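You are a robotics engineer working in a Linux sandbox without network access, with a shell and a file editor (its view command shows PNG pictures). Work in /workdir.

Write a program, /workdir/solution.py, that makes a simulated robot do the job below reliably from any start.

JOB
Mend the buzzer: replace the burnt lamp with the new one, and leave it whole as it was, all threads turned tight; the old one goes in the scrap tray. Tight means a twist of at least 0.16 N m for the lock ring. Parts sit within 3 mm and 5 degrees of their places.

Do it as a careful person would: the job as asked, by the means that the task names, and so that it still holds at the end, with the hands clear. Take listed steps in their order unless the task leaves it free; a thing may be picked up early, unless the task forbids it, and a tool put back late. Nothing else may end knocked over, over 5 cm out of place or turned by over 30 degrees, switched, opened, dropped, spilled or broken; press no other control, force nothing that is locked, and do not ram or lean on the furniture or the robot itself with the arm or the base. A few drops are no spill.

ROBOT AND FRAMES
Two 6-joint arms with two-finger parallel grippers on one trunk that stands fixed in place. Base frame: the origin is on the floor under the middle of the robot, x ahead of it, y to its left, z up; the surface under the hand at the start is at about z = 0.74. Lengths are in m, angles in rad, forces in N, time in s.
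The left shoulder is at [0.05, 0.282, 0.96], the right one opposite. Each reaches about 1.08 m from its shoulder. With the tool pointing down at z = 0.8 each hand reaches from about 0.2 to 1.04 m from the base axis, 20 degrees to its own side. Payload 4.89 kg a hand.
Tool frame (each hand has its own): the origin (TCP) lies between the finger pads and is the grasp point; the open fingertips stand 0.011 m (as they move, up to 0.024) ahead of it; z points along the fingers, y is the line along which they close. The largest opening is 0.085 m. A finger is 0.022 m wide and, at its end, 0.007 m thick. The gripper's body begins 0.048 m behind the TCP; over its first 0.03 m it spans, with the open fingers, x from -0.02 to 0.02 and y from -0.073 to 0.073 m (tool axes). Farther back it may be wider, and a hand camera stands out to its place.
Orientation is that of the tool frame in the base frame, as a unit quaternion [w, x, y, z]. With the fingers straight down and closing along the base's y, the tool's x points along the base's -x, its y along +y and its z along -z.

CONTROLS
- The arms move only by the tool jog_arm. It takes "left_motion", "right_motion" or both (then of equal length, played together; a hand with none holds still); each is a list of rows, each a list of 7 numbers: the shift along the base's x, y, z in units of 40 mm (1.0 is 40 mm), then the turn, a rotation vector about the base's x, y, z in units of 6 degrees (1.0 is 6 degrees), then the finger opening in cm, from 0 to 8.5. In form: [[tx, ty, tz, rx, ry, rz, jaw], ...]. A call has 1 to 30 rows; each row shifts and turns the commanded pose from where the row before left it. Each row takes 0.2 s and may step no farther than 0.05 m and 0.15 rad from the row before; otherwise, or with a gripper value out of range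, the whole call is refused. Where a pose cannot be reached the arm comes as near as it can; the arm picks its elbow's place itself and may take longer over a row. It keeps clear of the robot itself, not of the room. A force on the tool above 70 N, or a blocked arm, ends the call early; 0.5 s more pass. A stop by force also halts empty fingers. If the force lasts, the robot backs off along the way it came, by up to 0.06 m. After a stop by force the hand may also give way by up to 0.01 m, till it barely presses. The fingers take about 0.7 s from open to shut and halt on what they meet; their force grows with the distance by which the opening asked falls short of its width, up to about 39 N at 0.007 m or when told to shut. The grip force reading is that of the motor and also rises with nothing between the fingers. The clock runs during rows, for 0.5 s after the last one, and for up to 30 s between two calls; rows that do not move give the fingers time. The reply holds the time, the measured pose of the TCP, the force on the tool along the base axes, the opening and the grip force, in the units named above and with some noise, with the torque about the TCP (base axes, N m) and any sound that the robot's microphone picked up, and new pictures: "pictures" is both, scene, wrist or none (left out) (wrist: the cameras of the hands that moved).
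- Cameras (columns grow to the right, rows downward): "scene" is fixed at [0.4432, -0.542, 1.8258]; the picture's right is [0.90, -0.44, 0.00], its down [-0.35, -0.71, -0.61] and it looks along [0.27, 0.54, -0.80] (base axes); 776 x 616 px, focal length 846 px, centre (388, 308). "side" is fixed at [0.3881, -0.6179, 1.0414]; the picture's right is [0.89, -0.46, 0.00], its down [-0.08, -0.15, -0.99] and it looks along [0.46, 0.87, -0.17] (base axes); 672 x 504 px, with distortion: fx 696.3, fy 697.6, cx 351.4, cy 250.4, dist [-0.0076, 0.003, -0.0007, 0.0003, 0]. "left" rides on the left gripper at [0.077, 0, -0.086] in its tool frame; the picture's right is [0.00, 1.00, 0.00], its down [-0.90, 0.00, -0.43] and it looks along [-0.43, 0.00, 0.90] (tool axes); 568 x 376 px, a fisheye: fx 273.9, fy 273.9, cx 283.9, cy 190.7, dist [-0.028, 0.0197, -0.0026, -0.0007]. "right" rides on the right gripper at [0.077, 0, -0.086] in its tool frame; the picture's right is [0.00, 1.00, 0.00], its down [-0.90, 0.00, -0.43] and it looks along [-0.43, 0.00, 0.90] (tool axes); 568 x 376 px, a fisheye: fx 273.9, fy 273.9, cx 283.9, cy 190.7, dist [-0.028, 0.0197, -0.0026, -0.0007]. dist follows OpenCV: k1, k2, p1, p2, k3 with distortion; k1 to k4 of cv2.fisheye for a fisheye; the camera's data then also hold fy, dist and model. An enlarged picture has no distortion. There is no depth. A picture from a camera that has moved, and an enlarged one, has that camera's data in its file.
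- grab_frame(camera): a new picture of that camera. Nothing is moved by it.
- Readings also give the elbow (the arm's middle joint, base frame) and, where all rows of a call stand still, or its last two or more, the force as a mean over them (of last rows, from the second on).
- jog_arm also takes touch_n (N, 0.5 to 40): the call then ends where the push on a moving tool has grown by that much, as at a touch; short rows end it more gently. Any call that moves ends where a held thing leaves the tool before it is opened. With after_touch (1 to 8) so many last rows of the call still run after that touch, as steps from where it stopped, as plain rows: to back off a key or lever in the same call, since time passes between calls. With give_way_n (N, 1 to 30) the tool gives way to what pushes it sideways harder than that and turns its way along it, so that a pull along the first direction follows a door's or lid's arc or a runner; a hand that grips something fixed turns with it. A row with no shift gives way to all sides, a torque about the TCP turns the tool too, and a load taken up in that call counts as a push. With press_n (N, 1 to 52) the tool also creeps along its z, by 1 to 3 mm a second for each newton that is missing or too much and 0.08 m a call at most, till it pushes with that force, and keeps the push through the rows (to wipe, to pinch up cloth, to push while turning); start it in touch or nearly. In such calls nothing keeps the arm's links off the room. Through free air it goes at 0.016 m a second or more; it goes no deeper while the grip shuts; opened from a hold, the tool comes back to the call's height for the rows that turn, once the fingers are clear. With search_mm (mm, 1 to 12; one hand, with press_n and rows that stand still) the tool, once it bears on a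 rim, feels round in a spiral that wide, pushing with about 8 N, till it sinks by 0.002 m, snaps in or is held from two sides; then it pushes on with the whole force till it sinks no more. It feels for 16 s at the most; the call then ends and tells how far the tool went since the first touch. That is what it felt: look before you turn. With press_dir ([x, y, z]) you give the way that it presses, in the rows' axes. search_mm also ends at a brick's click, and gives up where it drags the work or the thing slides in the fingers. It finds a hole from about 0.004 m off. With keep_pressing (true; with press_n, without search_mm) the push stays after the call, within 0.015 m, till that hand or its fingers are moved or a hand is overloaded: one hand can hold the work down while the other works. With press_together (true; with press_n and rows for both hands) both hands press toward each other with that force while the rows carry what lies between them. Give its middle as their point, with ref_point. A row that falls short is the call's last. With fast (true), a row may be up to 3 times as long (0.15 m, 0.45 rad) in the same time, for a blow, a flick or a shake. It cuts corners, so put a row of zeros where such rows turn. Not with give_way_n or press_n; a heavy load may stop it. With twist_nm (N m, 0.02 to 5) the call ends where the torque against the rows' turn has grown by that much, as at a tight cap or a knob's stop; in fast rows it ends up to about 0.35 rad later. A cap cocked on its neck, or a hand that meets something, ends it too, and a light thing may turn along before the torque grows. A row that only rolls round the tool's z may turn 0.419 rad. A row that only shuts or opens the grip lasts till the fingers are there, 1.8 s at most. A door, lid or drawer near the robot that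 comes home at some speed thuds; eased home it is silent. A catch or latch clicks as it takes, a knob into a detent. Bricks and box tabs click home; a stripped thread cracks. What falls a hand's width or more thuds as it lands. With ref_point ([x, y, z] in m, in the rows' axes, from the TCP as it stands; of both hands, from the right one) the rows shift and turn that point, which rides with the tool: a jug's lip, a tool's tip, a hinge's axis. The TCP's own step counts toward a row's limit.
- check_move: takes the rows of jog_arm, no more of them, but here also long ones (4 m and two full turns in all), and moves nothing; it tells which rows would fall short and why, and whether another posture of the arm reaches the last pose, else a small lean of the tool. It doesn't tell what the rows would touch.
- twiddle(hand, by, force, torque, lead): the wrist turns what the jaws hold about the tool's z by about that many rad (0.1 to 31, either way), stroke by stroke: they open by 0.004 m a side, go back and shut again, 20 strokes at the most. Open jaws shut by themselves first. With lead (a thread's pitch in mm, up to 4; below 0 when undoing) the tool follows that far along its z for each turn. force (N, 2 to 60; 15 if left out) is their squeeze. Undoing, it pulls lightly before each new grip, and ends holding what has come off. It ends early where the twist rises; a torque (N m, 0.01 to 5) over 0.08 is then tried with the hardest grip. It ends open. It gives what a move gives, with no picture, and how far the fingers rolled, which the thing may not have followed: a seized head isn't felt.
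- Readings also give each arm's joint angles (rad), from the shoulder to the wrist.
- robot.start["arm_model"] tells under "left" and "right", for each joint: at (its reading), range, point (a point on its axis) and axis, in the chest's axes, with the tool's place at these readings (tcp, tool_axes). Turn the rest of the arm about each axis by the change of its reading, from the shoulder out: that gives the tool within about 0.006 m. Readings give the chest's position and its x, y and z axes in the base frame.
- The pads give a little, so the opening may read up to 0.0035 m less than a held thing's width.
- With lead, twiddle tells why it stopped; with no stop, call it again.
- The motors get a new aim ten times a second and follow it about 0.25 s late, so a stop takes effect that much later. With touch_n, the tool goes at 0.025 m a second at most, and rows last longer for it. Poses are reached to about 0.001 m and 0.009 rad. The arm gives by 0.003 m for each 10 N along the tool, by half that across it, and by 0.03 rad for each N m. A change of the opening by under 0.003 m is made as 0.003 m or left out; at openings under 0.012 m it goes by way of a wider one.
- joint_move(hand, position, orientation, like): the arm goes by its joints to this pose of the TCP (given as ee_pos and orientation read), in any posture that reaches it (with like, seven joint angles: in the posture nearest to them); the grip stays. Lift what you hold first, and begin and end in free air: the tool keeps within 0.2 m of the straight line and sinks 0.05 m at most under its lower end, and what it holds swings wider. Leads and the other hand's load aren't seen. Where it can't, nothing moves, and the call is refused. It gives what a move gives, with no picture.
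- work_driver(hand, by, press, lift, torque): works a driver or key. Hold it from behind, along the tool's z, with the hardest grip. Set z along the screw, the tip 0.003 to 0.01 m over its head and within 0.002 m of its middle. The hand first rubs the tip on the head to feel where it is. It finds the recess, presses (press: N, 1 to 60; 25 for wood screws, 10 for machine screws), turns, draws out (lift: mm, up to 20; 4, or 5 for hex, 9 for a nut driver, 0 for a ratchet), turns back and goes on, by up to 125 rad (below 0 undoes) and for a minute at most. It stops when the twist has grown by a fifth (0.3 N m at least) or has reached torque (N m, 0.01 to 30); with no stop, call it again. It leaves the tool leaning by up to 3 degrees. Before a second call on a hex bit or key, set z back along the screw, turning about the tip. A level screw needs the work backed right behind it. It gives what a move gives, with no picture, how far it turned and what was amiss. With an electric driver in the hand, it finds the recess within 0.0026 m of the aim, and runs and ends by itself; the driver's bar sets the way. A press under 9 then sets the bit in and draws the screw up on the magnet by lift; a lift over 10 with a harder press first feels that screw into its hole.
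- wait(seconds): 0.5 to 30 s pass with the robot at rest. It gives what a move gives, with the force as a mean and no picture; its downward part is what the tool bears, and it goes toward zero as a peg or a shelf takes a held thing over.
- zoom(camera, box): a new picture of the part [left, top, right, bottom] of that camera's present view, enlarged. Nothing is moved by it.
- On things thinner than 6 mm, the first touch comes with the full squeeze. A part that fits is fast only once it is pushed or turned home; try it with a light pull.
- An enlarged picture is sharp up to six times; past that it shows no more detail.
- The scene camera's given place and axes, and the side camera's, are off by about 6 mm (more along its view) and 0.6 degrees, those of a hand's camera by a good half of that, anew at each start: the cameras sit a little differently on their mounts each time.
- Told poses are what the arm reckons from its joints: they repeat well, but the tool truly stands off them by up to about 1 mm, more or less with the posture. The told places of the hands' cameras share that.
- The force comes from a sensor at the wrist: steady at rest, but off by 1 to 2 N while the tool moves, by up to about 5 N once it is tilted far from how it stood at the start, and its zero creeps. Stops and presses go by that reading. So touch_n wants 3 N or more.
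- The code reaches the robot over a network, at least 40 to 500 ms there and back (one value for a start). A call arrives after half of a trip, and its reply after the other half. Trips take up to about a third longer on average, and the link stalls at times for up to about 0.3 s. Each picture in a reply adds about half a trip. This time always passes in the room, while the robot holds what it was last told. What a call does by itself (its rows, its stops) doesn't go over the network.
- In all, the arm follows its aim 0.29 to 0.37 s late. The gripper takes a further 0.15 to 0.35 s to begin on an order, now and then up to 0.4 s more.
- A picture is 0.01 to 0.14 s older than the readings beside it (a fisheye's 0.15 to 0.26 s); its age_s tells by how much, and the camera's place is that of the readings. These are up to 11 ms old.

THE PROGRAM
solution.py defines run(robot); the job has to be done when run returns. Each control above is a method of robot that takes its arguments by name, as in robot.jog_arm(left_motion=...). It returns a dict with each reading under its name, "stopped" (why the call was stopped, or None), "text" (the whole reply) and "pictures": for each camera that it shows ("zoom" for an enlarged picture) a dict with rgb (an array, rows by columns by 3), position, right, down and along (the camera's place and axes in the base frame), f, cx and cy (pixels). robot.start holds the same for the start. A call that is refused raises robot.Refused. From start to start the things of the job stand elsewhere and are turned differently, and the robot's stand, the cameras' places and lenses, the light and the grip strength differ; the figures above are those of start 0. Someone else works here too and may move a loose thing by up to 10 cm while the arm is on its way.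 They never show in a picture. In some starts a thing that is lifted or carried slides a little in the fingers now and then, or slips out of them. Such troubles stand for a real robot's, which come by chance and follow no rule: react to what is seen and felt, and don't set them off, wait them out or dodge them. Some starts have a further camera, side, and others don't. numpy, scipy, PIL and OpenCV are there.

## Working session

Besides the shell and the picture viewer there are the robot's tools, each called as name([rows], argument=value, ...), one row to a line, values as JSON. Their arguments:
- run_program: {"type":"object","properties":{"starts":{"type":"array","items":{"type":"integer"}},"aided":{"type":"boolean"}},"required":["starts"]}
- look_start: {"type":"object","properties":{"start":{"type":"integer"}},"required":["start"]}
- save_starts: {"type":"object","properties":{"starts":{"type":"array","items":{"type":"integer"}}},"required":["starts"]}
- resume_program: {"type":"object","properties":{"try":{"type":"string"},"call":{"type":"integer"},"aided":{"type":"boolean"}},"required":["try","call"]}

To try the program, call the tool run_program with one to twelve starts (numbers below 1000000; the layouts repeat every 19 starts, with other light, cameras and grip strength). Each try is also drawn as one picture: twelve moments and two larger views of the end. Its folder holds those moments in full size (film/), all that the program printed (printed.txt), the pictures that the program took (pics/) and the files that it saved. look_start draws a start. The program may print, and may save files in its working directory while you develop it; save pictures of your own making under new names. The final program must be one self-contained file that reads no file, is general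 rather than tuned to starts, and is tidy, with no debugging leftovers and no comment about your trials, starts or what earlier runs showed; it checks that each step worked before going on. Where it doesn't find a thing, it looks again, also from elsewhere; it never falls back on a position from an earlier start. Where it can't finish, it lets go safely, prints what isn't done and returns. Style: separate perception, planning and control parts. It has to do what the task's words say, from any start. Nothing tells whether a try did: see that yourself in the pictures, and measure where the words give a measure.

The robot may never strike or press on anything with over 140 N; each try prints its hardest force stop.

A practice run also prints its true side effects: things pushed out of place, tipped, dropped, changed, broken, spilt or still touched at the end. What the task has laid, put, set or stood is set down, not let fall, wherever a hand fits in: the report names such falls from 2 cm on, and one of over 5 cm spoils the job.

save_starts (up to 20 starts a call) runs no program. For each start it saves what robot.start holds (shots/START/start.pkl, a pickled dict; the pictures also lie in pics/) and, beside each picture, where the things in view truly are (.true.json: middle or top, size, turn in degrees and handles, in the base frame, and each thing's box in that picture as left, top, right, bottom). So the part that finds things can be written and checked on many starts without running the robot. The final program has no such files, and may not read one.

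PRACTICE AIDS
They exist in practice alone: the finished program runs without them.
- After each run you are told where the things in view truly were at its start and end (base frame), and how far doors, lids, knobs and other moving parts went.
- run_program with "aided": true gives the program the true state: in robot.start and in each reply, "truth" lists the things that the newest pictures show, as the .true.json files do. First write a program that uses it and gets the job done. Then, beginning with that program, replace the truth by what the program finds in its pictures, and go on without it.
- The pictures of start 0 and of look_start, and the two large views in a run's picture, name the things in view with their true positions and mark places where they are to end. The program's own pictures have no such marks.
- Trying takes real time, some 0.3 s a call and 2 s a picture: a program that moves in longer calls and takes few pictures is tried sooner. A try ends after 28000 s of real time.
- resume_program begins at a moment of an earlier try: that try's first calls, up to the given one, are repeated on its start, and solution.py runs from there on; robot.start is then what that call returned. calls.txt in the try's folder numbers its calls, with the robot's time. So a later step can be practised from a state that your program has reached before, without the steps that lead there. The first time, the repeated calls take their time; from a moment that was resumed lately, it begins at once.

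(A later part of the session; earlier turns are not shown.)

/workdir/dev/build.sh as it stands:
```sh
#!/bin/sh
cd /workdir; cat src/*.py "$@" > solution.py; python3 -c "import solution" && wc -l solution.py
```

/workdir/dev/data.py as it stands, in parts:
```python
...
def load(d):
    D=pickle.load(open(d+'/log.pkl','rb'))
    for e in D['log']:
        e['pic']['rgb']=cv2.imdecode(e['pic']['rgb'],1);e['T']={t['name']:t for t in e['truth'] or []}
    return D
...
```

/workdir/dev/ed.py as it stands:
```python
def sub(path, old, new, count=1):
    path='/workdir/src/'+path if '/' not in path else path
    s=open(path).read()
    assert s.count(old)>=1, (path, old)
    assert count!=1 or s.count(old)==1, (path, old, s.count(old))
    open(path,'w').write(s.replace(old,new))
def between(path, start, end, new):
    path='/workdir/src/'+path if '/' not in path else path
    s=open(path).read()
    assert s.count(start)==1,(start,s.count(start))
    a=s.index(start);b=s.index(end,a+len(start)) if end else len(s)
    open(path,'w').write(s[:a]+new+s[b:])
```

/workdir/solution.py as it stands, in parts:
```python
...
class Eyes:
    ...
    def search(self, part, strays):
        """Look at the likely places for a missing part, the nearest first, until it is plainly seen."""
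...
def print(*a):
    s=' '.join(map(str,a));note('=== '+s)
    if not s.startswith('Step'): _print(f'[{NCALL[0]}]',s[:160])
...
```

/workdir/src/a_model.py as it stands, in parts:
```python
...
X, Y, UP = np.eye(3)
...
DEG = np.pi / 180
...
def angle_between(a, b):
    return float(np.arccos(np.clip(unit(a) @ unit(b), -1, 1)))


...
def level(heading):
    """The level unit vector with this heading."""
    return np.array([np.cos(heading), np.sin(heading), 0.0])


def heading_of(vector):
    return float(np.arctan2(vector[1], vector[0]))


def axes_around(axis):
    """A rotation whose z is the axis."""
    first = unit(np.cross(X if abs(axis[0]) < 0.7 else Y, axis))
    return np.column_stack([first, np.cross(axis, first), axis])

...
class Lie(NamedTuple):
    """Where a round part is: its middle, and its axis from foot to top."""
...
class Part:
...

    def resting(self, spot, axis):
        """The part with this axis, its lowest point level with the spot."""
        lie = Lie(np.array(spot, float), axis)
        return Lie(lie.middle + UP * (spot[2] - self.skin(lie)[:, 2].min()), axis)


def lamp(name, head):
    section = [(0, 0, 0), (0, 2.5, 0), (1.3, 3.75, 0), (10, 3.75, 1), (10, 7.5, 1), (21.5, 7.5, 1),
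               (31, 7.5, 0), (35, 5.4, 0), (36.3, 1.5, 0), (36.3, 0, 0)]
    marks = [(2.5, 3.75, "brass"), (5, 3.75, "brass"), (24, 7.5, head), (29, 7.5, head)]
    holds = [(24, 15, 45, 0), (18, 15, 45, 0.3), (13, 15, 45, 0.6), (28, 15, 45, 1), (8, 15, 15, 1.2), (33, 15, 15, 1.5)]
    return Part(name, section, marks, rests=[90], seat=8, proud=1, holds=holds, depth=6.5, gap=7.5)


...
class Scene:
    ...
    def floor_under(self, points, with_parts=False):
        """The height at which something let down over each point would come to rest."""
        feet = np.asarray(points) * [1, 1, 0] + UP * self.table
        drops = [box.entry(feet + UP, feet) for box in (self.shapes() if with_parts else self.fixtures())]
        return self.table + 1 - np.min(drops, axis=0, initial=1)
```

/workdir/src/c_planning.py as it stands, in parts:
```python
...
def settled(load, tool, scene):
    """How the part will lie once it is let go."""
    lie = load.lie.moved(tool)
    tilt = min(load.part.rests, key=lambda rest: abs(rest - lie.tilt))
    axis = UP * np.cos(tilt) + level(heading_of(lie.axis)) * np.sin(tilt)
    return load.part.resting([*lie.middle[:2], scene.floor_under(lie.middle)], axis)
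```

```bash
cd /workdir && cat src/b0_view.py src/b1_table.py src/b2_base.py
```

```text
# =============================================================================
# Perception
# =============================================================================

PIXEL_MIDDLE = 0.5      # pixel coordinates count from the corner of the first pixel


class View:
    """A picture and the geometry of the camera that took it."""

    def __init__(self, picture, correction=ORIGIN, screens=(), gains=1.0):
        self.screens = list(screens)
        self.rgb = np.clip(picture["rgb"] * gains + 0.5, 0, 255).astype(np.uint8)
        self.glare = (picture["rgb"].max(axis=2) > 250).astype(np.uint8)
        axes = np.column_stack([picture["right"], picture["down"], picture["along"]])
        self.told = Pose(np.array(picture["position"], float), Rotation.from_matrix(axes).as_matrix())
        self.pose = self.told.then(correction)
        self.focal = np.array([picture["f"], picture.get("fy", picture["f"])])
        self.centre = np.array([picture["cx"], picture["cy"]])
        self.size = np.array(self.rgb.shape[1::-1])
        self.fisheye = picture["dist"] if picture.get("model") == "fisheye" else None

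    def _bend(self, angle):
        return angle * np.polyval([*self.fisheye[::-1], 1], angle ** 2)

    def pixels(self, points, pose=None):
        local = (pose or self.pose).local(points)
        across, depth = local[..., :2], local[..., 2:]
        if self.fisheye is None:
            return self.centre + self.focal * across / np.maximum(depth, 1e-4)
        angle = np.arctan2(np.linalg.norm(across, axis=-1, keepdims=True), depth)
        return self.centre + self.focal * unit(across) * self._bend(np.minimum(angle, 1.6))

    def rays(self, pixels):
        across = (np.asarray(pixels, float) - self.centre) / self.focal
        radius = np.linalg.norm(across, axis=-1, keepdims=True)
        if self.fisheye is None:
            angle = np.arctan(radius)
        else:
            angles = np.linspace(0, 1.6, 400)
            angle = np.interp(radius, self._bend(angles), angles)
        return np.concatenate([unit(across) * np.sin(angle), np.cos(angle)], axis=-1) @ self.pose.R.T

    def at_height(self, pixels, height):
        """The points at this height that the pixels show."""
        rays = self.rays(pixels)
        return self.pose.p + rays * (height - self.pose.p[2]) / np.minimum(rays[..., 2:], -1e-3)

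    def shows(self, points):
        """Whether each point lies in the picture with no screen in front of it."""
        pixels = self.pixels(points)
        seen = np.all((pixels > 2) & (pixels < self.size - 3), axis=-1)
        seen &= unit(self.pose.local(points))[..., 2] > np.cos(57 * DEG)
        for box in self.screens:
            seen &= ~box.blocks(self.pose.p, points)
        return seen


class Lens:
    """A hand camera: how it is told to sit on the hand, and the corrections to that and to its colours."""

    def __init__(self, picture, tool):
        self.sample = View(picture)
        self.mount = tool.inverse().then(self.sample.told)
        self.correction, self.gains = ORIGIN, np.ones(3)

    def view(self, picture, screens):
        return View(picture, self.correction, screens, self.gains)

    def window(self, tool, target, radius):
        """The square part of the picture round the target, for a zoom."""
        camera = tool.then(self.mount).then(self.correction)
        size = self.sample.size
        half = np.clip(self.sample.focal[0] * np.arctan(radius / length(target - camera.p)), 45, size[1] / 2 - 1)
        middle = np.clip(self.sample.pixels(target, camera), half, size - half - 1)
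        return [float(value) for value in (*(middle - half), *(middle + half))]


# ---- colours ----------------------------------------------------------------

def logs(rgb):
    return np.log(np.asarray(rgb, np.float32) + 6)


def is_red(rgb):
    r, g, b = np.moveaxis(logs(rgb), -1, 0)
    return (r - g > 0.45) & (g - b < 0.4 * (r - g))


def is_orange(rgb):
    r, g, b = np.moveaxis(logs(rgb), -1, 0)
    return (r - b > 0.55) & (r - g > 0.12) & (g - b > 0.4 * (r - g))


def is_brass(rgb):
    r, g, b = np.moveaxis(logs(rgb), -1, 0)
    return (g - b > 0.33) & (r - g > -0.04) & (r - g < 1.2 * (g - b))


def greyness(off):
    """How much less green a colour is than the table, from their difference in logs."""
    return off[..., 0] + off[..., 2] - 2 * off[..., 1]


def sample(image, pixels):
    """The image's values at pixels of shape (rows, columns, 2)."""
    pixels = np.clip(pixels - PIXEL_MIDDLE, -5, 5000).astype(np.float32)
    return cv2.remap(image, pixels, None, cv2.INTER_LINEAR, borderMode=cv2.BORDER_REPLICATE)


def disc(radius):
    size = 2 * int(round(radius)) + 1
    return cv2.getStructuringElement(cv2.MORPH_ELLIPSE, (size, size))


def opened(mask, radius):
    return cv2.morphologyEx(mask.astype(np.uint8), cv2.MORPH_OPEN, disc(radius)) > 0


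def grown(mask, radius):
    return cv2.dilate(mask.astype(np.uint8), disc(radius)) > 0


def patches(mask):
    labels, count = ndimage.label(mask)
    return [labels == label for label in range(1, count + 1)]


# ---- the table --------------------------------------------------------------

class Chart:
    """Several views laid over a grid on the table.

    A cell counts as a kind of surface only where the views agree on it at that
    surface's height, which rules out the pictures printed on the leaflet.
    """

    CELL = 0.0025

    def __init__(self, views, table):
        self.views, self.table = views, table
        xs, ys = np.arange(0.36, 1.12, self.CELL), np.arange(-0.62, 0.62, self.CELL)
        self.cells = np.stack(np.meshgrid(xs, ys, [0.0], indexing="ij"), axis=-1)[:, :, 0]
        self.shown = [view.shows(self.points(0)[::2, ::2]).repeat(2, 0).repeat(2, 1)[:len(xs), :len(ys)]
                      for view in views]
        self.shown = [~grown(~shown, 3) for shown in self.shown]
        self.backdrops = [self._backdrop(view, shown) for view, shown in zip(views, self.shown)]
        self.bare = opened(self._any_shows_table(0), 2)

    def points(self, height):
        return self.cells + UP * (self.table + height)

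    def colours(self, view, height):
        return sample(cv2.GaussianBlur(view.rgb, (0, 0), 0.7), view.pixels(self.points(height)))

    def _backdrop(self, view, shown):
        """How the bare table would look in each cell: a smooth fit to its commonest colour."""
        x, y = (self.cells[..., 0] - 0.7) / 0.4, self.cells[..., 1] / 0.6
        terms = np.stack([x ** i * y ** j for i in range(4) for j in range(4 - i)], axis=-1)
        usable = shown[::3, ::3]
        rows, values = terms[::3, ::3][usable], logs(self.colours(view, 0))[::3, ::3][usable]
        central = (np.abs(rows[:, 1]) < 0.7) & (np.abs(rows[:, 4] + 0.1) < 0.55)
        level_colour = np.median(values[central if central.any() else slice(None)], axis=0)
        change = np.zeros((terms.shape[-1], 3))
        for limit in (0.06, 0.05, 0.04, 0.04, 0.04):
            off = values - level_colour - rows @ change
            good = (np.ptp(off, axis=1) < limit) & (np.abs(off[:, 1]) < 6 * limit)
            change = np.linalg.solve(rows[good].T @ rows[good] + 2 * np.eye(len(change)),
                                     rows[good].T @ (values[good] - level_colour))
        return (level_colour + terms @ change).astype(np.float32)

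    def _is_table(self, view, backdrop, height):
        off = logs(self.colours(view, height)) - backdrop
        return (greyness(off) < 0.11) & (np.ptp(off, axis=-1) < 0.13) & (off[..., 1] > -0.6) & (off[..., 1] < 0.25)

    def _any_shows_table(self, height):
        """Cells through which the table is seen. Glare spoils colours, so it counts only where all views have it."""
        table = [shown & self._is_table(view, backdrop, height)
                 for view, shown, backdrop in zip(self.views, self.shown, self.backdrops)]
        sound = [shown & ~grown(sample(view.glare, view.pixels(self.points(height))), 2)
                 for view, shown in zip(self.views, self.shown)]
        return np.any(table & (sound | ~np.any(sound, axis=0)), axis=0)

    def agreed(self, test, height):
        """Cells for which test(colours, table's colours) holds in all views that show them."""
        votes = [shown & test(self.colours(view, height), backdrop)
                 for view, shown, backdrop in zip(self.views, self.shown, self.backdrops)]
        count = np.sum(self.shown, axis=0)
        return (count > 0) & (np.sum(votes, axis=0) >= count)

    def dark(self, height):
        def test(rgb, table):
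            off = logs(rgb) - table
            return (off[..., 1] < -0.3) & (greyness(off) > 0.11) & ~is_orange(rgb)
        return self.agreed(test, height)

    def rectangle(self, patch, height):
        """The smallest rectangle round a patch: its pose, x along the short side, and its size."""
        (x, y), size, turn = cv2.minAreaRect(self.cells[patch][:, :2].astype(np.float32))
        yaw = turn * DEG + (np.pi / 2 if size[0] > size[1] else 0)
        pose = Pose(np.array([x, y, self.table + height]), rotation(UP * wrap(2 * yaw) / 2))
        return pose, np.sort(size)

    def depth_in(self, mask):
        """How far inside the mask each cell lies."""
        return ndimage.distance_transform_edt(np.pad(mask, 1))[1:-1, 1:-1] * self.CELL

    def covered(self, boxes, margin):
        """Cells under any of the boxes."""
        mask = np.zeros(self.bare.shape, bool)
        for box in boxes:
            mask |= np.all(np.abs(box.pose.local(self.points(0))[..., :2]) < box.half[:2] + margin, axis=-1)
        return mask

    def find_block(self, mask, size):
        """The top of the free-standing patch that comes nearest to the size, or None."""
        best, found = 0.035, None
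        for patch in patches(opened(ndimage.binary_fill_holes(mask), 4)):
            pose, measured = self.rectangle(patch, size[2])
            around = grown(patch, 10) & ~grown(patch, 5)
            misfit = length(measured - size[:2])
            if misfit < best and self.bare[around].mean() > 0.4:
                best, found = misfit, pose
        return found

    def find_dark_block(self, size, known):
        return self.find_block(self.dark(size[2]) & ~self.covered(known, 0.004), size)

    def find_tray(self):
        rim = self.find_block(self.agreed(lambda rgb, _: is_orange(rgb), TRAY_SIZE[2]), TRAY_SIZE)
        return rim and rim.shifted(-UP * TRAY_SIZE[2])

    def find_leaflet(self):
        """A box round the leaflet: its foot is the longest straight edge that ends the bare table."""
        hidden = opened(~self.bare, 16) & np.any(self.shown, axis=0) & (self.cells[..., 0] > 0.6)
        edge = self.points(0)[hidden & np.roll(self.bare, 2, axis=0)]
        lines = []
        for yaw in np.arange(-50, 51) * DEG:
            depths = edge @ level(yaw)
            counts, bins = np.histogram(depths, np.arange(0.0, 1.4, 0.003))
            depth = bins[np.argmax(np.convolve(counts, [1, 1, 1], "same"))] + 0.0015
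            lines.append((yaw, edge[np.abs(depths - depth) < 0.005]))
        yaw, foot = max(lines, key=lambda line: len(line[1]))
        if len(foot) < 160:
            return None
        frame = Pose(foot.mean(axis=0), rotation(UP * yaw) @ rotation(Y * LEAFLET_LEAN))
        low, high = np.percentile(frame.local(foot)[:, 1], [1, 99])
        spare = max(0.02, LEAFLET_WIDTH - (high - low))
        return Box.spanning(frame, (-0.004, low - spare, 0), (0.25, high + spare, LEAFLET_LENGTH))

    def _unexplained(self, height, within, known):
        """Cells that hide the table from every view at this height, and not because of a known box."""
        seen = np.zeros(within.shape, bool)
        for view, shown, backdrop in zip(self.views, self.shown, self.backdrops):
            odd = shown & within & ~self._is_table(view, backdrop, height)
            behind = view.at_height(view.pixels(self.points(height)[odd]), self.table)
            odd[odd] = ~np.any([box.padded(0.003).blocks(view.pose.p, behind) for box in known], axis=0)
            seen |= odd
        return opened(seen & ~self._any_shows_table(height), 1)

    def find_strays(self, known):
        """(place, area) of whatever lies on the table that no known box accounts for."""
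        top = max(patches(self.bare), key=np.sum)
        outline = cv2.convexHull(np.argwhere(top)[:, ::-1].astype(np.int32))
        inward = self.depth_in(cv2.fillConvexPoly(np.zeros(top.shape, np.uint8), outline, 1))
        strays = (self._unexplained(0.008, inward > 0.015, known)
                  | self._unexplained(1.8 * RING.radius, inward > 0.08, known))     # a ring on its edge
        return [(self.points(0)[strays & patch].mean(axis=0), np.sum(strays & patch) * self.CELL ** 2)
                for patch in patches(grown(strays, 4))]

    def room(self):
        """Points of the bare table, and how far each is from its edge or from anything on it."""
        keep = self.bare[::4, ::4]
        return self.points(0.002)[::4, ::4][keep], self.depth_in(self.bare)[::4, ::4][keep]


def lay_out(chart, scene):
    """Enter the leaflet, the tray, the lamp holder and the bare table; gives the base's rough pose."""
    scene.leaflet = chart.find_leaflet() or scene.leaflet
    known = [scene.leaflet] if scene.leaflet else []
    base = chart.find_dark_block(BASE_SIZE, known) or scene.base
    scene.tray = chart.find_tray() or scene.tray
    holder = chart.find_dark_block(HOLDER_SIZE, known + ([Box(base, BASE_SIZE / 2)] if base else []))
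    if holder:
        scene.holder = Box(holder.shifted(-UP * HOLDER_SIZE[2] / 2), HOLDER_SIZE / 2)
    scene.bare = chart.room()
    return base


def tray_share(view, tray):
    """How much of the tray's floor and rim shows orange where it is believed to be."""
    floor = [(x, y, TRAY_WALL) for x in np.linspace(-0.035, 0.035, 8) for y in np.linspace(-0.05, 0.05, 11)]
    points = tray.world(floor)
    points = points[view.shows(points)]
    return float(is_orange(sample(view.rgb, view.pixels(points)[None])).mean()) if len(points) > 10 else 0.0


# ---- the base, and calibration on its screws ---------------------------------

SCREWS = np.array([(x * 0.047, y * 0.062, 0.0005) for x in (1, -1) for y in (1, -1)])
SCREW_RADIUS = 0.003
BASE_GREY = np.array([71, 70, 70])


def bright_dots(view, middle, reach):
    """Screw heads on a dark level face round the given point, as points on that face."""
    cell = 0.0005
    ticks = np.arange(-reach, reach, cell)
    face = middle + np.stack(np.meshgrid(ticks, ticks, [0.0], indexing="ij"), axis=-1)[:, :, 0]
    grey = sample(view.rgb.mean(axis=2, dtype=np.float32), view.pixels(face))
    rim = disc(0.0068 / cell)
    cv2.circle(rim, (len(rim) // 2,) * 2, int(0.0056 / cell), 0, -1)
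    smooth = cv2.GaussianBlur(grey, (0, 0), 0.0012 / cell)
    contrast = logs(smooth) - logs(cv2.dilate(grey, rim))
    peaks = np.argwhere((contrast > 0.15) & (contrast == cv2.dilate(contrast, disc(10))))
    dots, half = [], int(0.0055 / cell)
    for row, column in peaks:
        if min(row, column) < half or max(row, column) >= len(ticks) - half:
            continue
        window = np.s_[row - half:row + half + 1, column - half:column + half + 1]
        ground = np.percentile(grey[window], 25)
        weight = np.clip((grey[window] - ground) / (smooth[row, column] - ground) - 0.3, 0, 0.4) * disc(half)
        if 0.5 < (weight > 0.2).sum() * cell ** 2 / (np.pi * SCREW_RADIUS ** 2) < 2.2:
            dots.append(np.tensordot(weight, face[window]) / weight.sum())
    margin = 2 * SCREW_RADIUS * np.array([X, Y, -X, -Y])
    return np.array([dot for dot in dots if view.shows(dot + margin).all()]).reshape(-1, 3)


def find_screws(view, guess, doubt):
    """{screw's number: its pixel} for a base within doubt of the guess."""
    dots = bright_dots(view, guess.p, 0.09 + doubt)
    best, found = (0, 0.0), {}
    for (a, b), (i, j) in product(combinations(dots, 2), product(range(4), repeat=2)):
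        scale = length(a - b) / max(length(SCREWS[i] - SCREWS[j]), 1e-6)
        if abs(scale - 1) > 0.1:
            continue
        axes = rotation(UP * (heading_of(a - b) - heading_of(SCREWS[i] - SCREWS[j])))
        pose = Pose((a + b) / 2 - scale * axes @ (SCREWS[i] + SCREWS[j]) / 2, axes)
        gaps = np.linalg.norm(pose.world(scale * SCREWS)[:, None] - dots, axis=2)
        matches = {n: gaps[n].argmin() for n in range(4) if gaps[n].min() < 0.005}
        off = np.linalg.norm(pose.world(SCREWS) - guess.world(SCREWS), axis=1).max()
        near = length(pose.p - guess.p) < doubt and axes[:, 0] @ guess.R[:, 0] > -0.01
        if near and (len(matches) > 2 or off < 0.005) and (len(matches), -off) > best:
            best, found = (len(matches), -off), {n: view.pixels(dots[k]) for n, k in matches.items()}
    return found


def colour_gains(views, base):
    """The factors that give the base's top its true grey in these views."""
    points = base.world([(x, y, 0) for x in np.linspace(-0.04, 0.04, 5) for y in (-0.05, 0.05)])
    colours = [sample(view.rgb, view.pixels(points)[None])[0] for view in views]
    return BASE_GREY / np.median(np.vstack(colours), axis=0)


def fit_base(sightings, guess, correction, calibrate):
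    """The base's pose from (view, screws) pairs of one camera, and that camera's correction.

    Gives (pose, correction, worst misfit in pixels). The correction and the
    base's height are only worked out anew when calibrate is set.
    """
    def unpack(values):
        values = np.concatenate([values, np.zeros(10 - len(values))])
        base = Pose(guess.p + values[[0, 1, 3]], rotation(UP * values[2]) @ guess.R)
        return base, correction.then(Pose(values[4:7], rotation(values[7:])))

    def misfits(values):
        base, fixed = unpack(values)
        return np.concatenate([view.pixels(base.world(SCREWS[n]), view.told.then(fixed)) - pixel
                               for view, screws in sightings for n, pixel in screws.items()])

    spread = np.array([1, 1, 10, 0.03] + [0.004] * 3 + [0.5 * DEG] * 3)[:10 if calibrate else 3]
    result = optimize.least_squares(lambda values: np.concatenate([misfits(values) / 0.3, values / spread]),
                                    np.zeros(len(spread)), loss="soft_l1", f_scale=2, x_scale=0.01)
    return *unpack(result.x), float(np.abs(misfits(result.x)).max())
```

```bash
cd /workdir && cat src/b3_parts.py; cat dev/log.py
```

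```text
# ---- round parts --------------------------------------------------------------

GRAIN = 0.0002          # cell of a part's cross-section picture
SWEEP_STEP = 0.002


@lru_cache(maxsize=None)
def solid(part):
    """A picture of half the part's cross-section, a little shrunk: [height, radius]."""
    corners = np.round((part.section + [part.height / 2, 0])[:, ::-1] / GRAIN).astype(np.int32) + [0, 2]
    mask = np.zeros(corners.max(axis=0)[::-1] + 3, np.uint8)
    return cv2.erode(cv2.fillPoly(mask, [corners], 1), disc(2)) > 0


def hides_itself(part, points, eye):
    """Whether the part stands between the eye and its own points, all in its frame."""
    steps = np.arange(0.001, np.hypot(part.height, 2 * part.radius), 0.001)
    along = points[:, None] + unit(eye - points)[:, None] * steps[:, None]
    mask = solid(part)
    rows = np.clip(np.round((along[..., 2] + part.height / 2) / GRAIN).astype(int) + 2, 0, mask.shape[0] - 1)
    columns = np.minimum(np.round(np.hypot(along[..., 0], along[..., 1]) / GRAIN).astype(int), mask.shape[1] - 1)
    return mask[rows, columns].any(axis=1)


def around(heights, radii, turns):
    return np.column_stack(np.broadcast_arrays(radii * np.cos(turns), radii * np.sin(turns), heights))


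def contour(part, lie, eye, spacing):
    """Points along the lines that the eye sees of the part, and those lines' directions."""
    frame = lie.pose
    eye = frame.local(eye)
    out, bearing = np.hypot(eye[0], eye[1]), heading_of(eye)
    ends = np.roll(part.section, -1, axis=0)
    normals = unit(ends - part.section) * [1, -1]  # outward, as (radial, axial)
    points, directions = [], []
    for k, ((h, r), (end_h, end_r)) in enumerate(zip(part.section, ends)):
        if r > 0:
            turns = np.linspace(-np.pi, np.pi, int(2 * np.pi * r / spacing), endpoint=False)
            before, after = (radial * (out * np.cos(turns) - r) + axial * (eye[2] - h) > 0
                             for radial, axial in (normals[k - 1], normals[k]))
            turns = turns[(before | after) if part.sharp[k] else (before != after)] + bearing
            points.append(around(h, r, turns))
            directions.append(around(0, 1, turns + np.pi / 2))
        radial, axial = normals[k]
        lean = radial * r - axial * (eye[2] - h)
        if r + end_r > 0 and abs(lean) < abs(radial) * out:
            count = max(1, round(np.hypot(end_h - h, end_r - r) / spacing))
            shares = (np.arange(count) + 0.5) / count
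            for turn in bearing + np.arccos(lean / (radial * out)) * np.array([1, -1]):
                points.append(around(h + shares * (end_h - h), r + shares * (end_r - r), turn))
                directions.append(around(np.full(count, end_h - h), end_r - r, turn))
    points, directions = np.vstack(points), unit(np.vstack(directions))
    seen = ~hides_itself(part, points, eye)
    return frame.world(points[seen]), directions[seen] @ frame.R.T


def marks_seen(part, lie, eye):
    """{colour: points of the part that the eye should see in that colour}."""
    frame, found = lie.pose, {}
    eye = frame.local(eye)
    for h, r, colour in part.marks:
        points = around(h, r, heading_of(eye) + np.array([-0.8, -0.4, 0, 0.4, 0.8]))
        found.setdefault(colour, []).extend(frame.world(points[~hides_itself(part, points, eye)]))
    return {colour: np.array(points) for colour, points in found.items() if points}


class Edges:
    """The edges and telling colours of one view near a place."""

    TURNS = 8
    FAINT, CLEAR = 0.012, 0.035     # change of log brightness per pixel

    def __init__(self, view, near, shaded=False):
        self.view = view
        self.scale = view.focal[0] / length(near - view.pose.p)  # pixels per metre
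        self.image = cv2.GaussianBlur(np.log(view.rgb.astype(np.float32) + 25), (0, 0), 1.3)
        right, down = (cv2.Sobel(self.image, -1, k, 1 - k, scale=1 / 8) for k in (1, 0))
        slopes = np.array([np.linalg.norm(right * np.cos(turn) + down * np.sin(turn), axis=2)
                           for turn in np.arange(self.TURNS) * np.pi / self.TURNS])
        across = self.strength(slopes - 1.5 * np.roll(slopes, self.TURNS // 2, axis=0))
        spread = 0.0008 * self.scale
        self.nearby = np.array([cv2.GaussianBlur(cv2.dilate(layer, disc(spread)), (0, 0), spread / 1.5)
                                for layer in across.astype(np.float32)])
        rgb = cv2.GaussianBlur(view.rgb, (0, 0), 1.5)
        dark, plain = rgb.max(axis=2) < 80, np.ptp(logs(rgb), axis=2) < 0.55
        white = (plain | dark) if shaded else (plain & ~dark)
        self.colours = {"red": is_red(rgb), "brass": is_brass(rgb), "white": white, "black": dark}

    def strength(self, slopes):
        return np.clip((slopes - self.FAINT) / (self.CLEAR - self.FAINT), 0, 1)

    def lines(self, part, lie, spacing):
        """The part's contour in plain view: (points, their pixels, the normals there)."""
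        points, directions = contour(part, lie, self.view.pose.p, spacing)
        seen = self.view.shows(points)
        points, directions = points[seen], directions[seen]
        pixels = self.view.pixels(points)
        return points, pixels, unit(self.view.pixels(points + 0.0005 * directions) - pixels) @ [[0, 1], [-1, 0]]

    def _cells(self, points):
        pixels = np.clip(np.round(self.view.pixels(points) - PIXEL_MIDDLE), 0, self.view.size - 1).astype(int)
        return pixels[..., 1], pixels[..., 0]

    def colour_hits(self, part, lie, shifts):
        """For each telling colour, (hits at each shift, places tried)."""
        hits = {}
        for colour, points in marks_seen(part, lie, self.view.pose.p).items():
            points = points[self.view.shows(points)]
            hits[colour] = self.colours[colour][self._cells(points + shifts[:, None])].sum(axis=1), len(points)
        return hits

    def edge_hits(self, part, lie, shifts):
        """(edges near the contour at each shift, places tried)."""
        points, _, normals = self.lines(part, lie, part.radius / 5)
        turns = np.round(np.arctan2(normals[:, 1], normals[:, 0]) * self.TURNS / np.pi).astype(int) % self.TURNS
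        return self.nearby[(turns, *self._cells(points + shifts[:, None]))].sum(axis=1), len(points)

    def nearest(self, pixels, normals, reach):
        """The likeliest edge along each normal: (its offset in pixels, how clear it is)."""
        reach = max(2.5, reach * self.scale)
        steps = np.arange(-int(reach) - 2, int(reach) + 3)
        along = normals @ [[0, 1], [-1, 0]]
        strips = np.mean([sample(self.image, (pixels + aside * along)[:, None] + normals[:, None] * steps[:, None])
                          for aside in (-2, 0, 2)], axis=0)
        slopes = np.linalg.norm(strips[:, 2:] - strips[:, :-2], axis=2) / 2
        left, middle, right = slopes[:, :-2], slopes[:, 1:-1], slopes[:, 2:]
        offsets = steps[2:-2] + 0.5 * (right - left) / np.maximum(2 * middle - left - right, 1e-6)
        peaks = np.where((middle >= left) & (middle > right), middle, 0)
        best = np.arange(len(pixels)), np.argmax(np.sqrt(peaks) * np.exp(-(steps[2:-2] / reach) ** 2), axis=1)
        return np.clip(offsets[best], -reach, reach), self.strength(peaks[best])

    def edge_share(self, part, lie):
        """How much of the contour lies on edges. Lines that coincide count once; a mostly hidden part scores low."""
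        spacing = part.radius / 12
        _, pixels, normals = self.lines(part, lie, spacing)
        if not len(pixels):
            return 0.0
        offsets, clear = self.nearest(pixels, normals, 0.0006)
        gaps = np.linalg.norm(pixels[:, None] - pixels, axis=2) / (0.6 * spacing * self.scale)
        weights = 1 / np.exp(-gaps ** 2).sum(axis=1)
        shown = len(pixels) / len(contour(part, lie, self.view.pose.p, spacing)[0])
        hits = weights @ (clear * np.exp(-(offsets / (0.0004 * self.scale)) ** 2))
        return hits / (weights.sum() + 10) * min(1.0, 2 * shown)


def colour_share(part, lie, sights, shifts):
    """At each shift, how much of the part's least present colour is where it should be."""
    totals = {}
    for sight in sights:
        for colour, (hits, tried) in sight.colour_hits(part, lie, shifts).items():
            totals[colour] = totals.get(colour, 0) + np.append(hits, tried)
    shares = [total[:-1] / total[-1] for total in totals.values() if total[-1] > 2]
    return np.min(shares, axis=0) if shares else np.full(len(shifts), 0.5 if part.marks else 1.0)


def sweep(part, lie, sights, shifts):
    """The best of the shifted lies, and its rough score."""
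    hits, tried = zip(*(sight.edge_hits(part, lie, shifts) for sight in sights))
    scores = sum(hits) / (sum(tried) + 10) * (0.3 + np.minimum(colour_share(part, lie, sights, shifts), 0.7))
    return scores.max(), Lie(lie.middle + shifts[scores.argmax()], lie.axis)


def refine(part, lie, sights, normal, play):
    """Draw the lie onto the edges. It leaves the plane across the normal only by about play."""
    frame = axes_around(normal)
    stiffness = 1 / np.array([0.01, 0.01, play, play / 0.02, play / 0.02, 0.5])
    gone = np.zeros(6)
    for reach in (0.002, 0.002, 0.0015, 0.0015, 0.001, 0.001, 0.0007, 0.0007, 0.0005, 0.0005):
        rows, wanted = [np.diag(stiffness)], [-stiffness * gone]
        for sight in sights:
            points, pixels, normals = sight.lines(part, lie, part.radius / 12)
            if len(points):
                offsets, clear = sight.nearest(pixels, normals, reach)
                motions = [*frame.T, *(np.cross(axis, points - lie.middle) for axis in frame.T)]
                slopes = np.column_stack([np.sum((sight.view.pixels(points + 1e-5 * motion) - pixels) * normals, axis=1)
                                          for motion in motions]) / 1e-5
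                noise = reach * sight.scale
                weights = np.sqrt(clear / (1 + (2.5 * offsets / noise) ** 2)) / noise
                rows.append(slopes * weights[:, None])
                wanted.append(offsets * weights)
        step = np.linalg.lstsq(np.vstack(rows), np.concatenate(wanted), rcond=None)[0]
        gone += step
        lie = Lie(lie.middle + frame @ step[:3], rotation(frame @ step[3:]) @ lie.axis)
    return lie


def agreement(part, lie, sights):
    """How well all the pictures bear out the lie, from 0 to 1."""
    edges = np.prod([sight.edge_share(part, lie) for sight in sights]) ** (1 / len(sights))
    return edges * min(1.0, 0.2 + 2 * colour_share(part, lie, sights, np.zeros((1, 3)))[0])


def fit(part, lie, sights, normal, play):
    """The lie drawn onto the edges, as (agreement, lie)."""
    lie = refine(part, lie, sights, normal, play)
    return agreement(part, lie, sights), lie


def match(part, sights, trials, normal, play, count=5):
    """The best fit among (lie, shifts) trials."""
    rough = sorted((sweep(part, lie, sights, shifts) for lie, shifts in trials), key=lambda found: -found[0])
    return max((fit(part, lie, sights, normal, play) for _, lie in rough[:count]), key=lambda found: found[0])


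def likelier(usual, unusual):
    """The usual fit, unless the other is clearly better."""
    return unusual if unusual[0] > usual[0] + 0.08 else usual


def plane_shifts(normal, reach):
    ticks = np.arange(-round(reach / SWEEP_STEP), round(reach / SWEEP_STEP) + 1) * SWEEP_STEP
    return np.array([(a, b, 0) for a in ticks for b in ticks if np.hypot(a, b) <= reach]) @ axes_around(normal).T


def axes_tilted(tilts):
    for tilt in tilts:
        for heading in np.linspace(0, 2 * np.pi, max(1, round(30 * np.sin(tilt))), endpoint=False):
            yield UP * np.cos(tilt) + level(heading) * np.sin(tilt)


def levelled(part, score, lie):
    """The match with its tilt set right where the part plainly rests in one of its usual ways."""
    tilt = min(part.rests, key=lambda rest: abs(rest - lie.tilt))
    if abs(tilt - lie.tilt) < 6 * DEG:
        lie = Lie(lie.middle, UP * np.cos(tilt) + level(heading_of(lie.axis)) * np.sin(tilt))
    return score, lie


def lowered(part, axes, spot, reach, scene):
    """For each axis, the trial of the part let down onto whatever is there round the spot."""
    cell = SWEEP_STEP / 2
    half = int((reach + part.radius + part.height) / cell)
    grid = spot + cell * np.moveaxis(np.mgrid[-half:half + 1, -half:half + 1, :1], 0, -1)[:, :, 0]
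    floor = cv2.erode(scene.floor_under(grid, with_parts=True), disc(2))
    shifts = plane_shifts(UP, reach)
    for axis in axes:
        skin = part.skin(Lie(np.zeros(3), axis))
        cells = np.round((skin[:, :2] + shifts[:, None, :2]) / cell).astype(int) + half
        heights = np.max(floor[cells[..., 0], cells[..., 1]] - skin[:, 2], axis=1)
        middle = np.array([*spot[:2], np.median(heights)])
        yield Lie(middle, axis), shifts + np.outer(heights - middle[2], UP)


def match_loose(part, views, spot, reach, scene):
    """The part within reach of the spot, resting in one of its usual ways or leaning on something."""
    sights = [Edges(view, spot) for view in views]
    resting = match(part, sights, lowered(part, axes_tilted(part.rests), spot, reach, scene), UP, 0.002)
    if resting[0] < 0.55:
        axes = axes_tilted(np.arange(0, 181, 15) * DEG)
        resting = likelier(resting, match(part, sights, lowered(part, axes, spot, reach, scene), UP, 0.01, count=10))
    return levelled(part, *resting)


def match_near(part, views, lie, reach):
    """The part where it is believed to be, give or take a small slide and turn."""
    sights = [Edges(view, lie.middle) for view in views]
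    turns = np.array([0, -12, 12, -24, 24] if np.sin(lie.tilt) > 0.3 else [0]) * DEG
    trials = [(Lie(lie.middle, rotation(UP * turn) @ lie.axis), plane_shifts(UP, reach)) for turn in turns]
    fits = fit(part, lie, sights, UP, 0.0005), match(part, sights, trials, UP, 0.0005)
    return levelled(part, *max(fits, key=lambda found: found[0]))


def match_held(part, views, lie, tool):
    """The part in the shade of the fingers, where it may have slid or swung."""
    sights = [Edges(view, lie.middle, shaded=True) for view in views]
    closing, pinch = tool.R[:, 1], lie.middle + lie.axis * part.holds[0].height
    swings = [rotation(closing * swing) for swing in np.arange(-48, 49, 8) * DEG]
    shifts = plane_shifts(closing, 0.012)
    trials = [(Lie(pinch + swing @ (lie.middle - pinch), swing @ lie.axis), shifts) for swing in swings]
    return likelier(fit(part, lie, sights, closing, 0.0005), match(part, sights, trials, closing, 0.0005))


# ---- development logging ----
import pickle as _pk, sys as _sys, time as _time, traceback as _tb
np.set_printoptions(precision=4,suppress=True,linewidth=170)
LOG=[];TRUTH={};TRACE=[];NCALL=[0];MATCH=[];LINK=[None]
def _stack():
    f=_sys._getframe(2);names=[]
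    while f:
        n=f.f_code.co_name
        if n in('run','_run'):break
        if not n.startswith(('_','<')) and n not in('call','play'): names.append(n)
        f=f.f_back
    return '/'.join(names[::-1])
def note(s): TRACE.append(s)
_call=Link.call
def _logged(self,control,**a):
    LINK[0]=self;tag=_stack();NCALL[0]+=1
    try: r=_call(self,control,**a)
    except Setback as e: note(f'{NCALL[0]} {tag} REFUSED {e}');raise
    moved=[]
    for t in r.get('truth') or []:
        o=TRUTH.get(t['name']);TRUTH[t['name']]=t
        if 'centre' in t and (o is None or length(np.subtract(o['centre'],t['centre']))>0.0005 or abs(o.get('tilt',0)-t.get('tilt',0))>1 or (t['name']=='buzzer base' and o['yaw']!=t['yaw'])):
            moved.append(f"{t['name']}{t['centre']}y{t.get('yaw')}t{t.get('tilt')}")
    n='left' if ('left_motion' in a or a.get('hand')=='left' or a.get('camera')=='left') else 'right'
    rd=self.readings
    if control in('jog_arm','twiddle','wait'):
        w,x,y,z=rd[n+'_orientation'];R=Rotation.from_quat([x,y,z,w]).as_matrix();lean,yaw=lean_and_yaw(R,0)
        heard=[l for l in r['text'].split('\n') if l.startswith(('heard','fingers rolled'))]
        note(f"{NCALL[0]} t={r['time']} {tag} {n[0].upper()} p={rd[n+'_ee_pos']} yaw={yaw/DEG:.0f} lean={length(lean)/DEG:.0f} F={rd[n+'_force']} Tz={rd[n+'_torque'][2]} w={rd[n+'_gripper_width']} g={rd[n+'_grasp_force']}"+(f" STOP[{r['stopped'][:90]}]" if r['stopped'] else '')+(f' {heard}' if heard else '')+(' >> '+' '.join(moved) if moved else ''))
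    elif control=='check_move':
        k=n+' hand would fall short'
        if k in r: note(f"{NCALL[0]} {tag} SHORT {str(r[k])[:150]}")
    else:
        p=dict(r['pictures'][a['camera'] if control=='grab_frame' else 'zoom']);p['rgb']=cv2.imencode('.png',p['rgb'])[1]
        rd={k:v for k,v in self.readings.items() if k.startswith(('left','right','time'))}
        LOG.append(dict(n=NCALL[0],tag=tag,cam=a['camera'],kind=control,pic=p,readings=rd,truth=r.get('truth')))
        note(f"{NCALL[0]} {tag} pic#{len(LOG)-1}"+(' >> '+' '.join(moved) if moved else ''))
    return r
Link.call=_logged
_view=Lens.view
def _lview(self,picture,screens):
    v=_view(self,picture,screens);v.index=len(LOG)-1
    LOG[-1]['corr']=tuple(self.correction);LOG[-1]['gains']=self.gains;LOG[-1]['screens']=[(type(b).__name__,tuple(b.pose),b.half) for b in screens];return v
Lens.view=_lview
def _snap(s):
    bx=lambda b:b and (tuple(b.pose),b.half)
    return dict(table=s.table,base=tuple(s.base),tray=tuple(s.tray),holder=bx(s.holder),leaflet=bx(s.leaflet),bare=s.bare,fitted=[p.name for p in s.fitted],lies={p.name:tuple(l) for p,l in s.lies.items()})
def _wrapmatch(name):
    f=globals()[name]
    def g(part,views,*a,**k):
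        t0=_time.process_time();q,lie=f(part,views,*a,**k);T=TRUTH.get(part.name)
        err=f" err={((lie.middle-T['centre'])*1000).round(1)} truetilt={T['tilt']}" if T else ''
        b=a[0];bel=f" vs believed {((lie.middle-b.middle)*1000).round(1)} {angle_between(lie.axis,b.axis)/DEG:.1f}deg" if isinstance(b,Lie) else ''
        note(f"    {name} {part.name} pics{[v.index for v in views]} q={q:.2f} at {lie.middle} tilt={lie.tilt/DEG:.0f} head={heading_of(lie.axis)/DEG:.0f}{bel}{err} ({_time.process_time()-t0:.1f}s)")
        MATCH.append(dict(kind=name,part=part.name,pics=[v.index for v in views],q=q,lie=tuple(lie),arg=tuple(b),truth=T,tag=_stack(),more=(a[1],_snap(a[2])) if name=='match_loose' else None));return q,lie
    globals()[name]=g
for _n in [n for n in list(globals()) if n.startswith('match_')]:_wrapmatch(_n)
_fit=fit_base
def fit_base(s,g,c,calibrate):
    r=_fit(s,g,c,calibrate);T=TRUTH.get('buzzer base')
    note(f"    fit_base {[len(x) for _,x in s]} {r[0].p} yaw={heading_of(r[0].R[:,0])/DEG:.1f} misfit={r[2]:.2f}"+(f" err={((r[0].p-T['centre'])[:2]*1000).round(1)}" if T else ''));return r
_share=tray_share
def tray_share(*a):
    r=_share(*a);note(f'    tray_share {r:.2f}');return r
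_strays=Chart.find_strays
def _fs(self,k):
    r=_strays(self,k);note(f'    strays {[(*s[:2].round(3).tolist(),int(a*1e6)) for s,a in r]}');return r
Chart.find_strays=_fs
_print=print
def print(*a):
    s=' '.join(map(str,a));note('=== '+s)
    if not s.startswith('Step'): _print(f'[{NCALL[0]}]',s[:160])
_run=run
def run(robot):
    t0=_time.process_time()
    try: _run(robot)
    except Exception: print(_tb.format_exc()[-150:]);note(_tb.format_exc())
    finally:
        _print('calls',NCALL[0],'pics',len(LOG),'cpu',round(_time.process_time()-t0),'t',LINK[0] and LINK[0].readings['time'])
        open('trace.txt','w').write('\n'.join(TRACE)+'\n')
        st={k:v for k,v in robot.start.items() if k!='pictures'};st['pictures']={k:robot.start['pictures'][k] for k in('left','right')}
        _pk.dump(dict(start=st,log=LOG,match=MATCH),open('log.pkl','wb'))
```

```bash
cd /workdir && python3 - <<'E'
import sys; sys.path.insert(0,'dev')
from ed import sub
sub('b1_table.py', "How much of the tray's floor and rim shows orange", "How much of the tray's floor shows orange")
sub('a_model.py', '''def heading_of(vector):
    return float(np.arctan2(vector[1], vector[0]))
''', '''def heading_of(vector):
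    return float(np.arctan2(vector[1], vector[0]))


def tilted(tilt, heading):
    """The unit vector that leans this far from the upright toward the heading."""
    return UP * np.cos(tilt) + level(heading) * np.sin(tilt)
''')
sub('a_model.py', '''    def resting(self, spot, axis):
''', '''    def nearest_rest(self, lie):
        """The axis with which it would stay on a table that comes nearest to this lie's."""
        return tilted(min(self.rests, key=lambda rest: abs(rest - lie.tilt)), heading_of(lie.axis))

    def resting(self, spot, axis):
''')
sub('b3_parts.py', "            yield UP * np.cos(tilt) + level(heading) * np.sin(tilt)\n", "            yield tilted(tilt, heading)\n")
sub('b3_parts.py', '''    tilt = min(part.rests, key=lambda rest: abs(rest - lie.tilt))
    if abs(tilt - lie.tilt) < 6 * DEG:
        lie = Lie(lie.middle, UP * np.cos(tilt) + level(heading_of(lie.axis)) * np.sin(tilt))
    return score, lie
''', '''    axis = part.nearest_rest(lie)
    return score, Lie(lie.middle, axis) if angle_between(axis, lie.axis) < 6 * DEG else lie
''')
sub('c_planning.py', '''    tilt = min(load.part.rests, key=lambda rest: abs(rest - lie.tilt))
    axis = UP * np.cos(tilt) + level(heading_of(lie.axis)) * np.sin(tilt)
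    return load.part.resting([*lie.middle[:2], scene.floor_under(lie.middle)], axis)
''', '''    return load.part.resting([*lie.middle[:2], scene.floor_under(lie.middle)], load.part.nearest_rest(lie))
''')
E
dev/build.sh && python3 -m py_compile solution.py && awk 'length>120{print FILENAME": "FNR": "length}' solution.py; python3 -m pyflakes solution.py 2>&1 | head; python3 - <<'E'
import ast,re,collections
src=open('/workdir/solution.py').read()
t=ast.parse(src)
names=collections.Counter(re.findall(r'[A-Za-z_]\w*',src))
defs=set()
for n in ast.walk(t):
    if isinstance(n,(ast.FunctionDef,ast.ClassDef)): defs.add(n.name)
    if isinstance(n,ast.Name) and isinstance(n.ctx,ast.Store): defs.add(n.id)
    if isinstance(n,ast.Attribute) and isinstance(n.ctx,ast.Store): defs.add(n.attr)
    if isinstance(n,ast.alias): defs.add(n.asname or n.name)
    if isinstance(n,ast.arg): defs.add(n.arg)
loads=collections.Counter()
for n in ast.walk(t):
    if isinstance(n,ast.Name) and isinstance(n.ctx,ast.Load): loads[n.id]+=1
    if isinstance(n,ast.Attribute) and isinstance(n.ctx,ast.Load): loads[n.attr]+=1
print('unused:',[d for d in defs if not loads[d] and not d.startswith('__')])
print([ (i+1,l) for i,l in enumerate(src.split('\n')) if re.search(r'truth|\bopen\(|pickle|trial run|start \d',l)])
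E
md5sum solution.py
```

```text
2134 solution.py
solution.py: 238: 121
python3.13: No module named pyflakes
unused: ['run', '_']
[]
fa01ada71382cd342f6227b387248290  solution.py
```

```bash
cd /workdir && python3 - <<'E'
import sys; sys.path.insert(0,'dev')
from ed import sub
sub('a_model.py', """    holds = [(24, 15, 45, 0), (18, 15, 45, 0.3), (13, 15, 45, 0.6), (28, 15, 45, 1), (8, 15, 15, 1.2), (33, 15, 15, 1.5)]
""", """    holds = [(24, 15, 45, 0), (18, 15, 45, 0.3), (13, 15, 45, 0.6), (28, 15, 45, 1),
             (8, 15, 15, 1.2), (33, 15, 15, 1.5)]
""")
E
dev/build.sh && python3 -m py_compile solution.py && awk 'length>120' solution.py; md5sum solution.py; tail -30 solution.py
```

```text
2135 solution.py
3a75ecaf64196a3f98f71b51ad32b1f7  solution.py

MOST_SETBACKS = 12


def run(robot):
    repair, setbacks = Repair(robot), []
    steps = repair.steps_left()
    while len(setbacks) < MOST_SETBACKS:
        try:
            repair.hands.let_go()
            repair.eyes.take_stock()
            while steps := repair.steps_left():
                name, step = steps[0]
                print(f"Step: {name}")
                step()
            print("The buzzer is mended.")
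            return
        except Setback as setback:
            print(f"Setback: {setback}")
            if isinstance(setback, Slip):
                repair.scene.note_lost(setback.part, setback.place)
            elif str(setback) in setbacks:
                repair.eyes.doubt()
            setbacks.append(str(setback))
    with suppress(Setback):
        repair.hands.let_go()
    for arm in repair.place.arms:
        with suppress(Setback):
            repair.place.go_home(arm)
    print("Not done: " + "; ".join(name for name, _ in steps))
```

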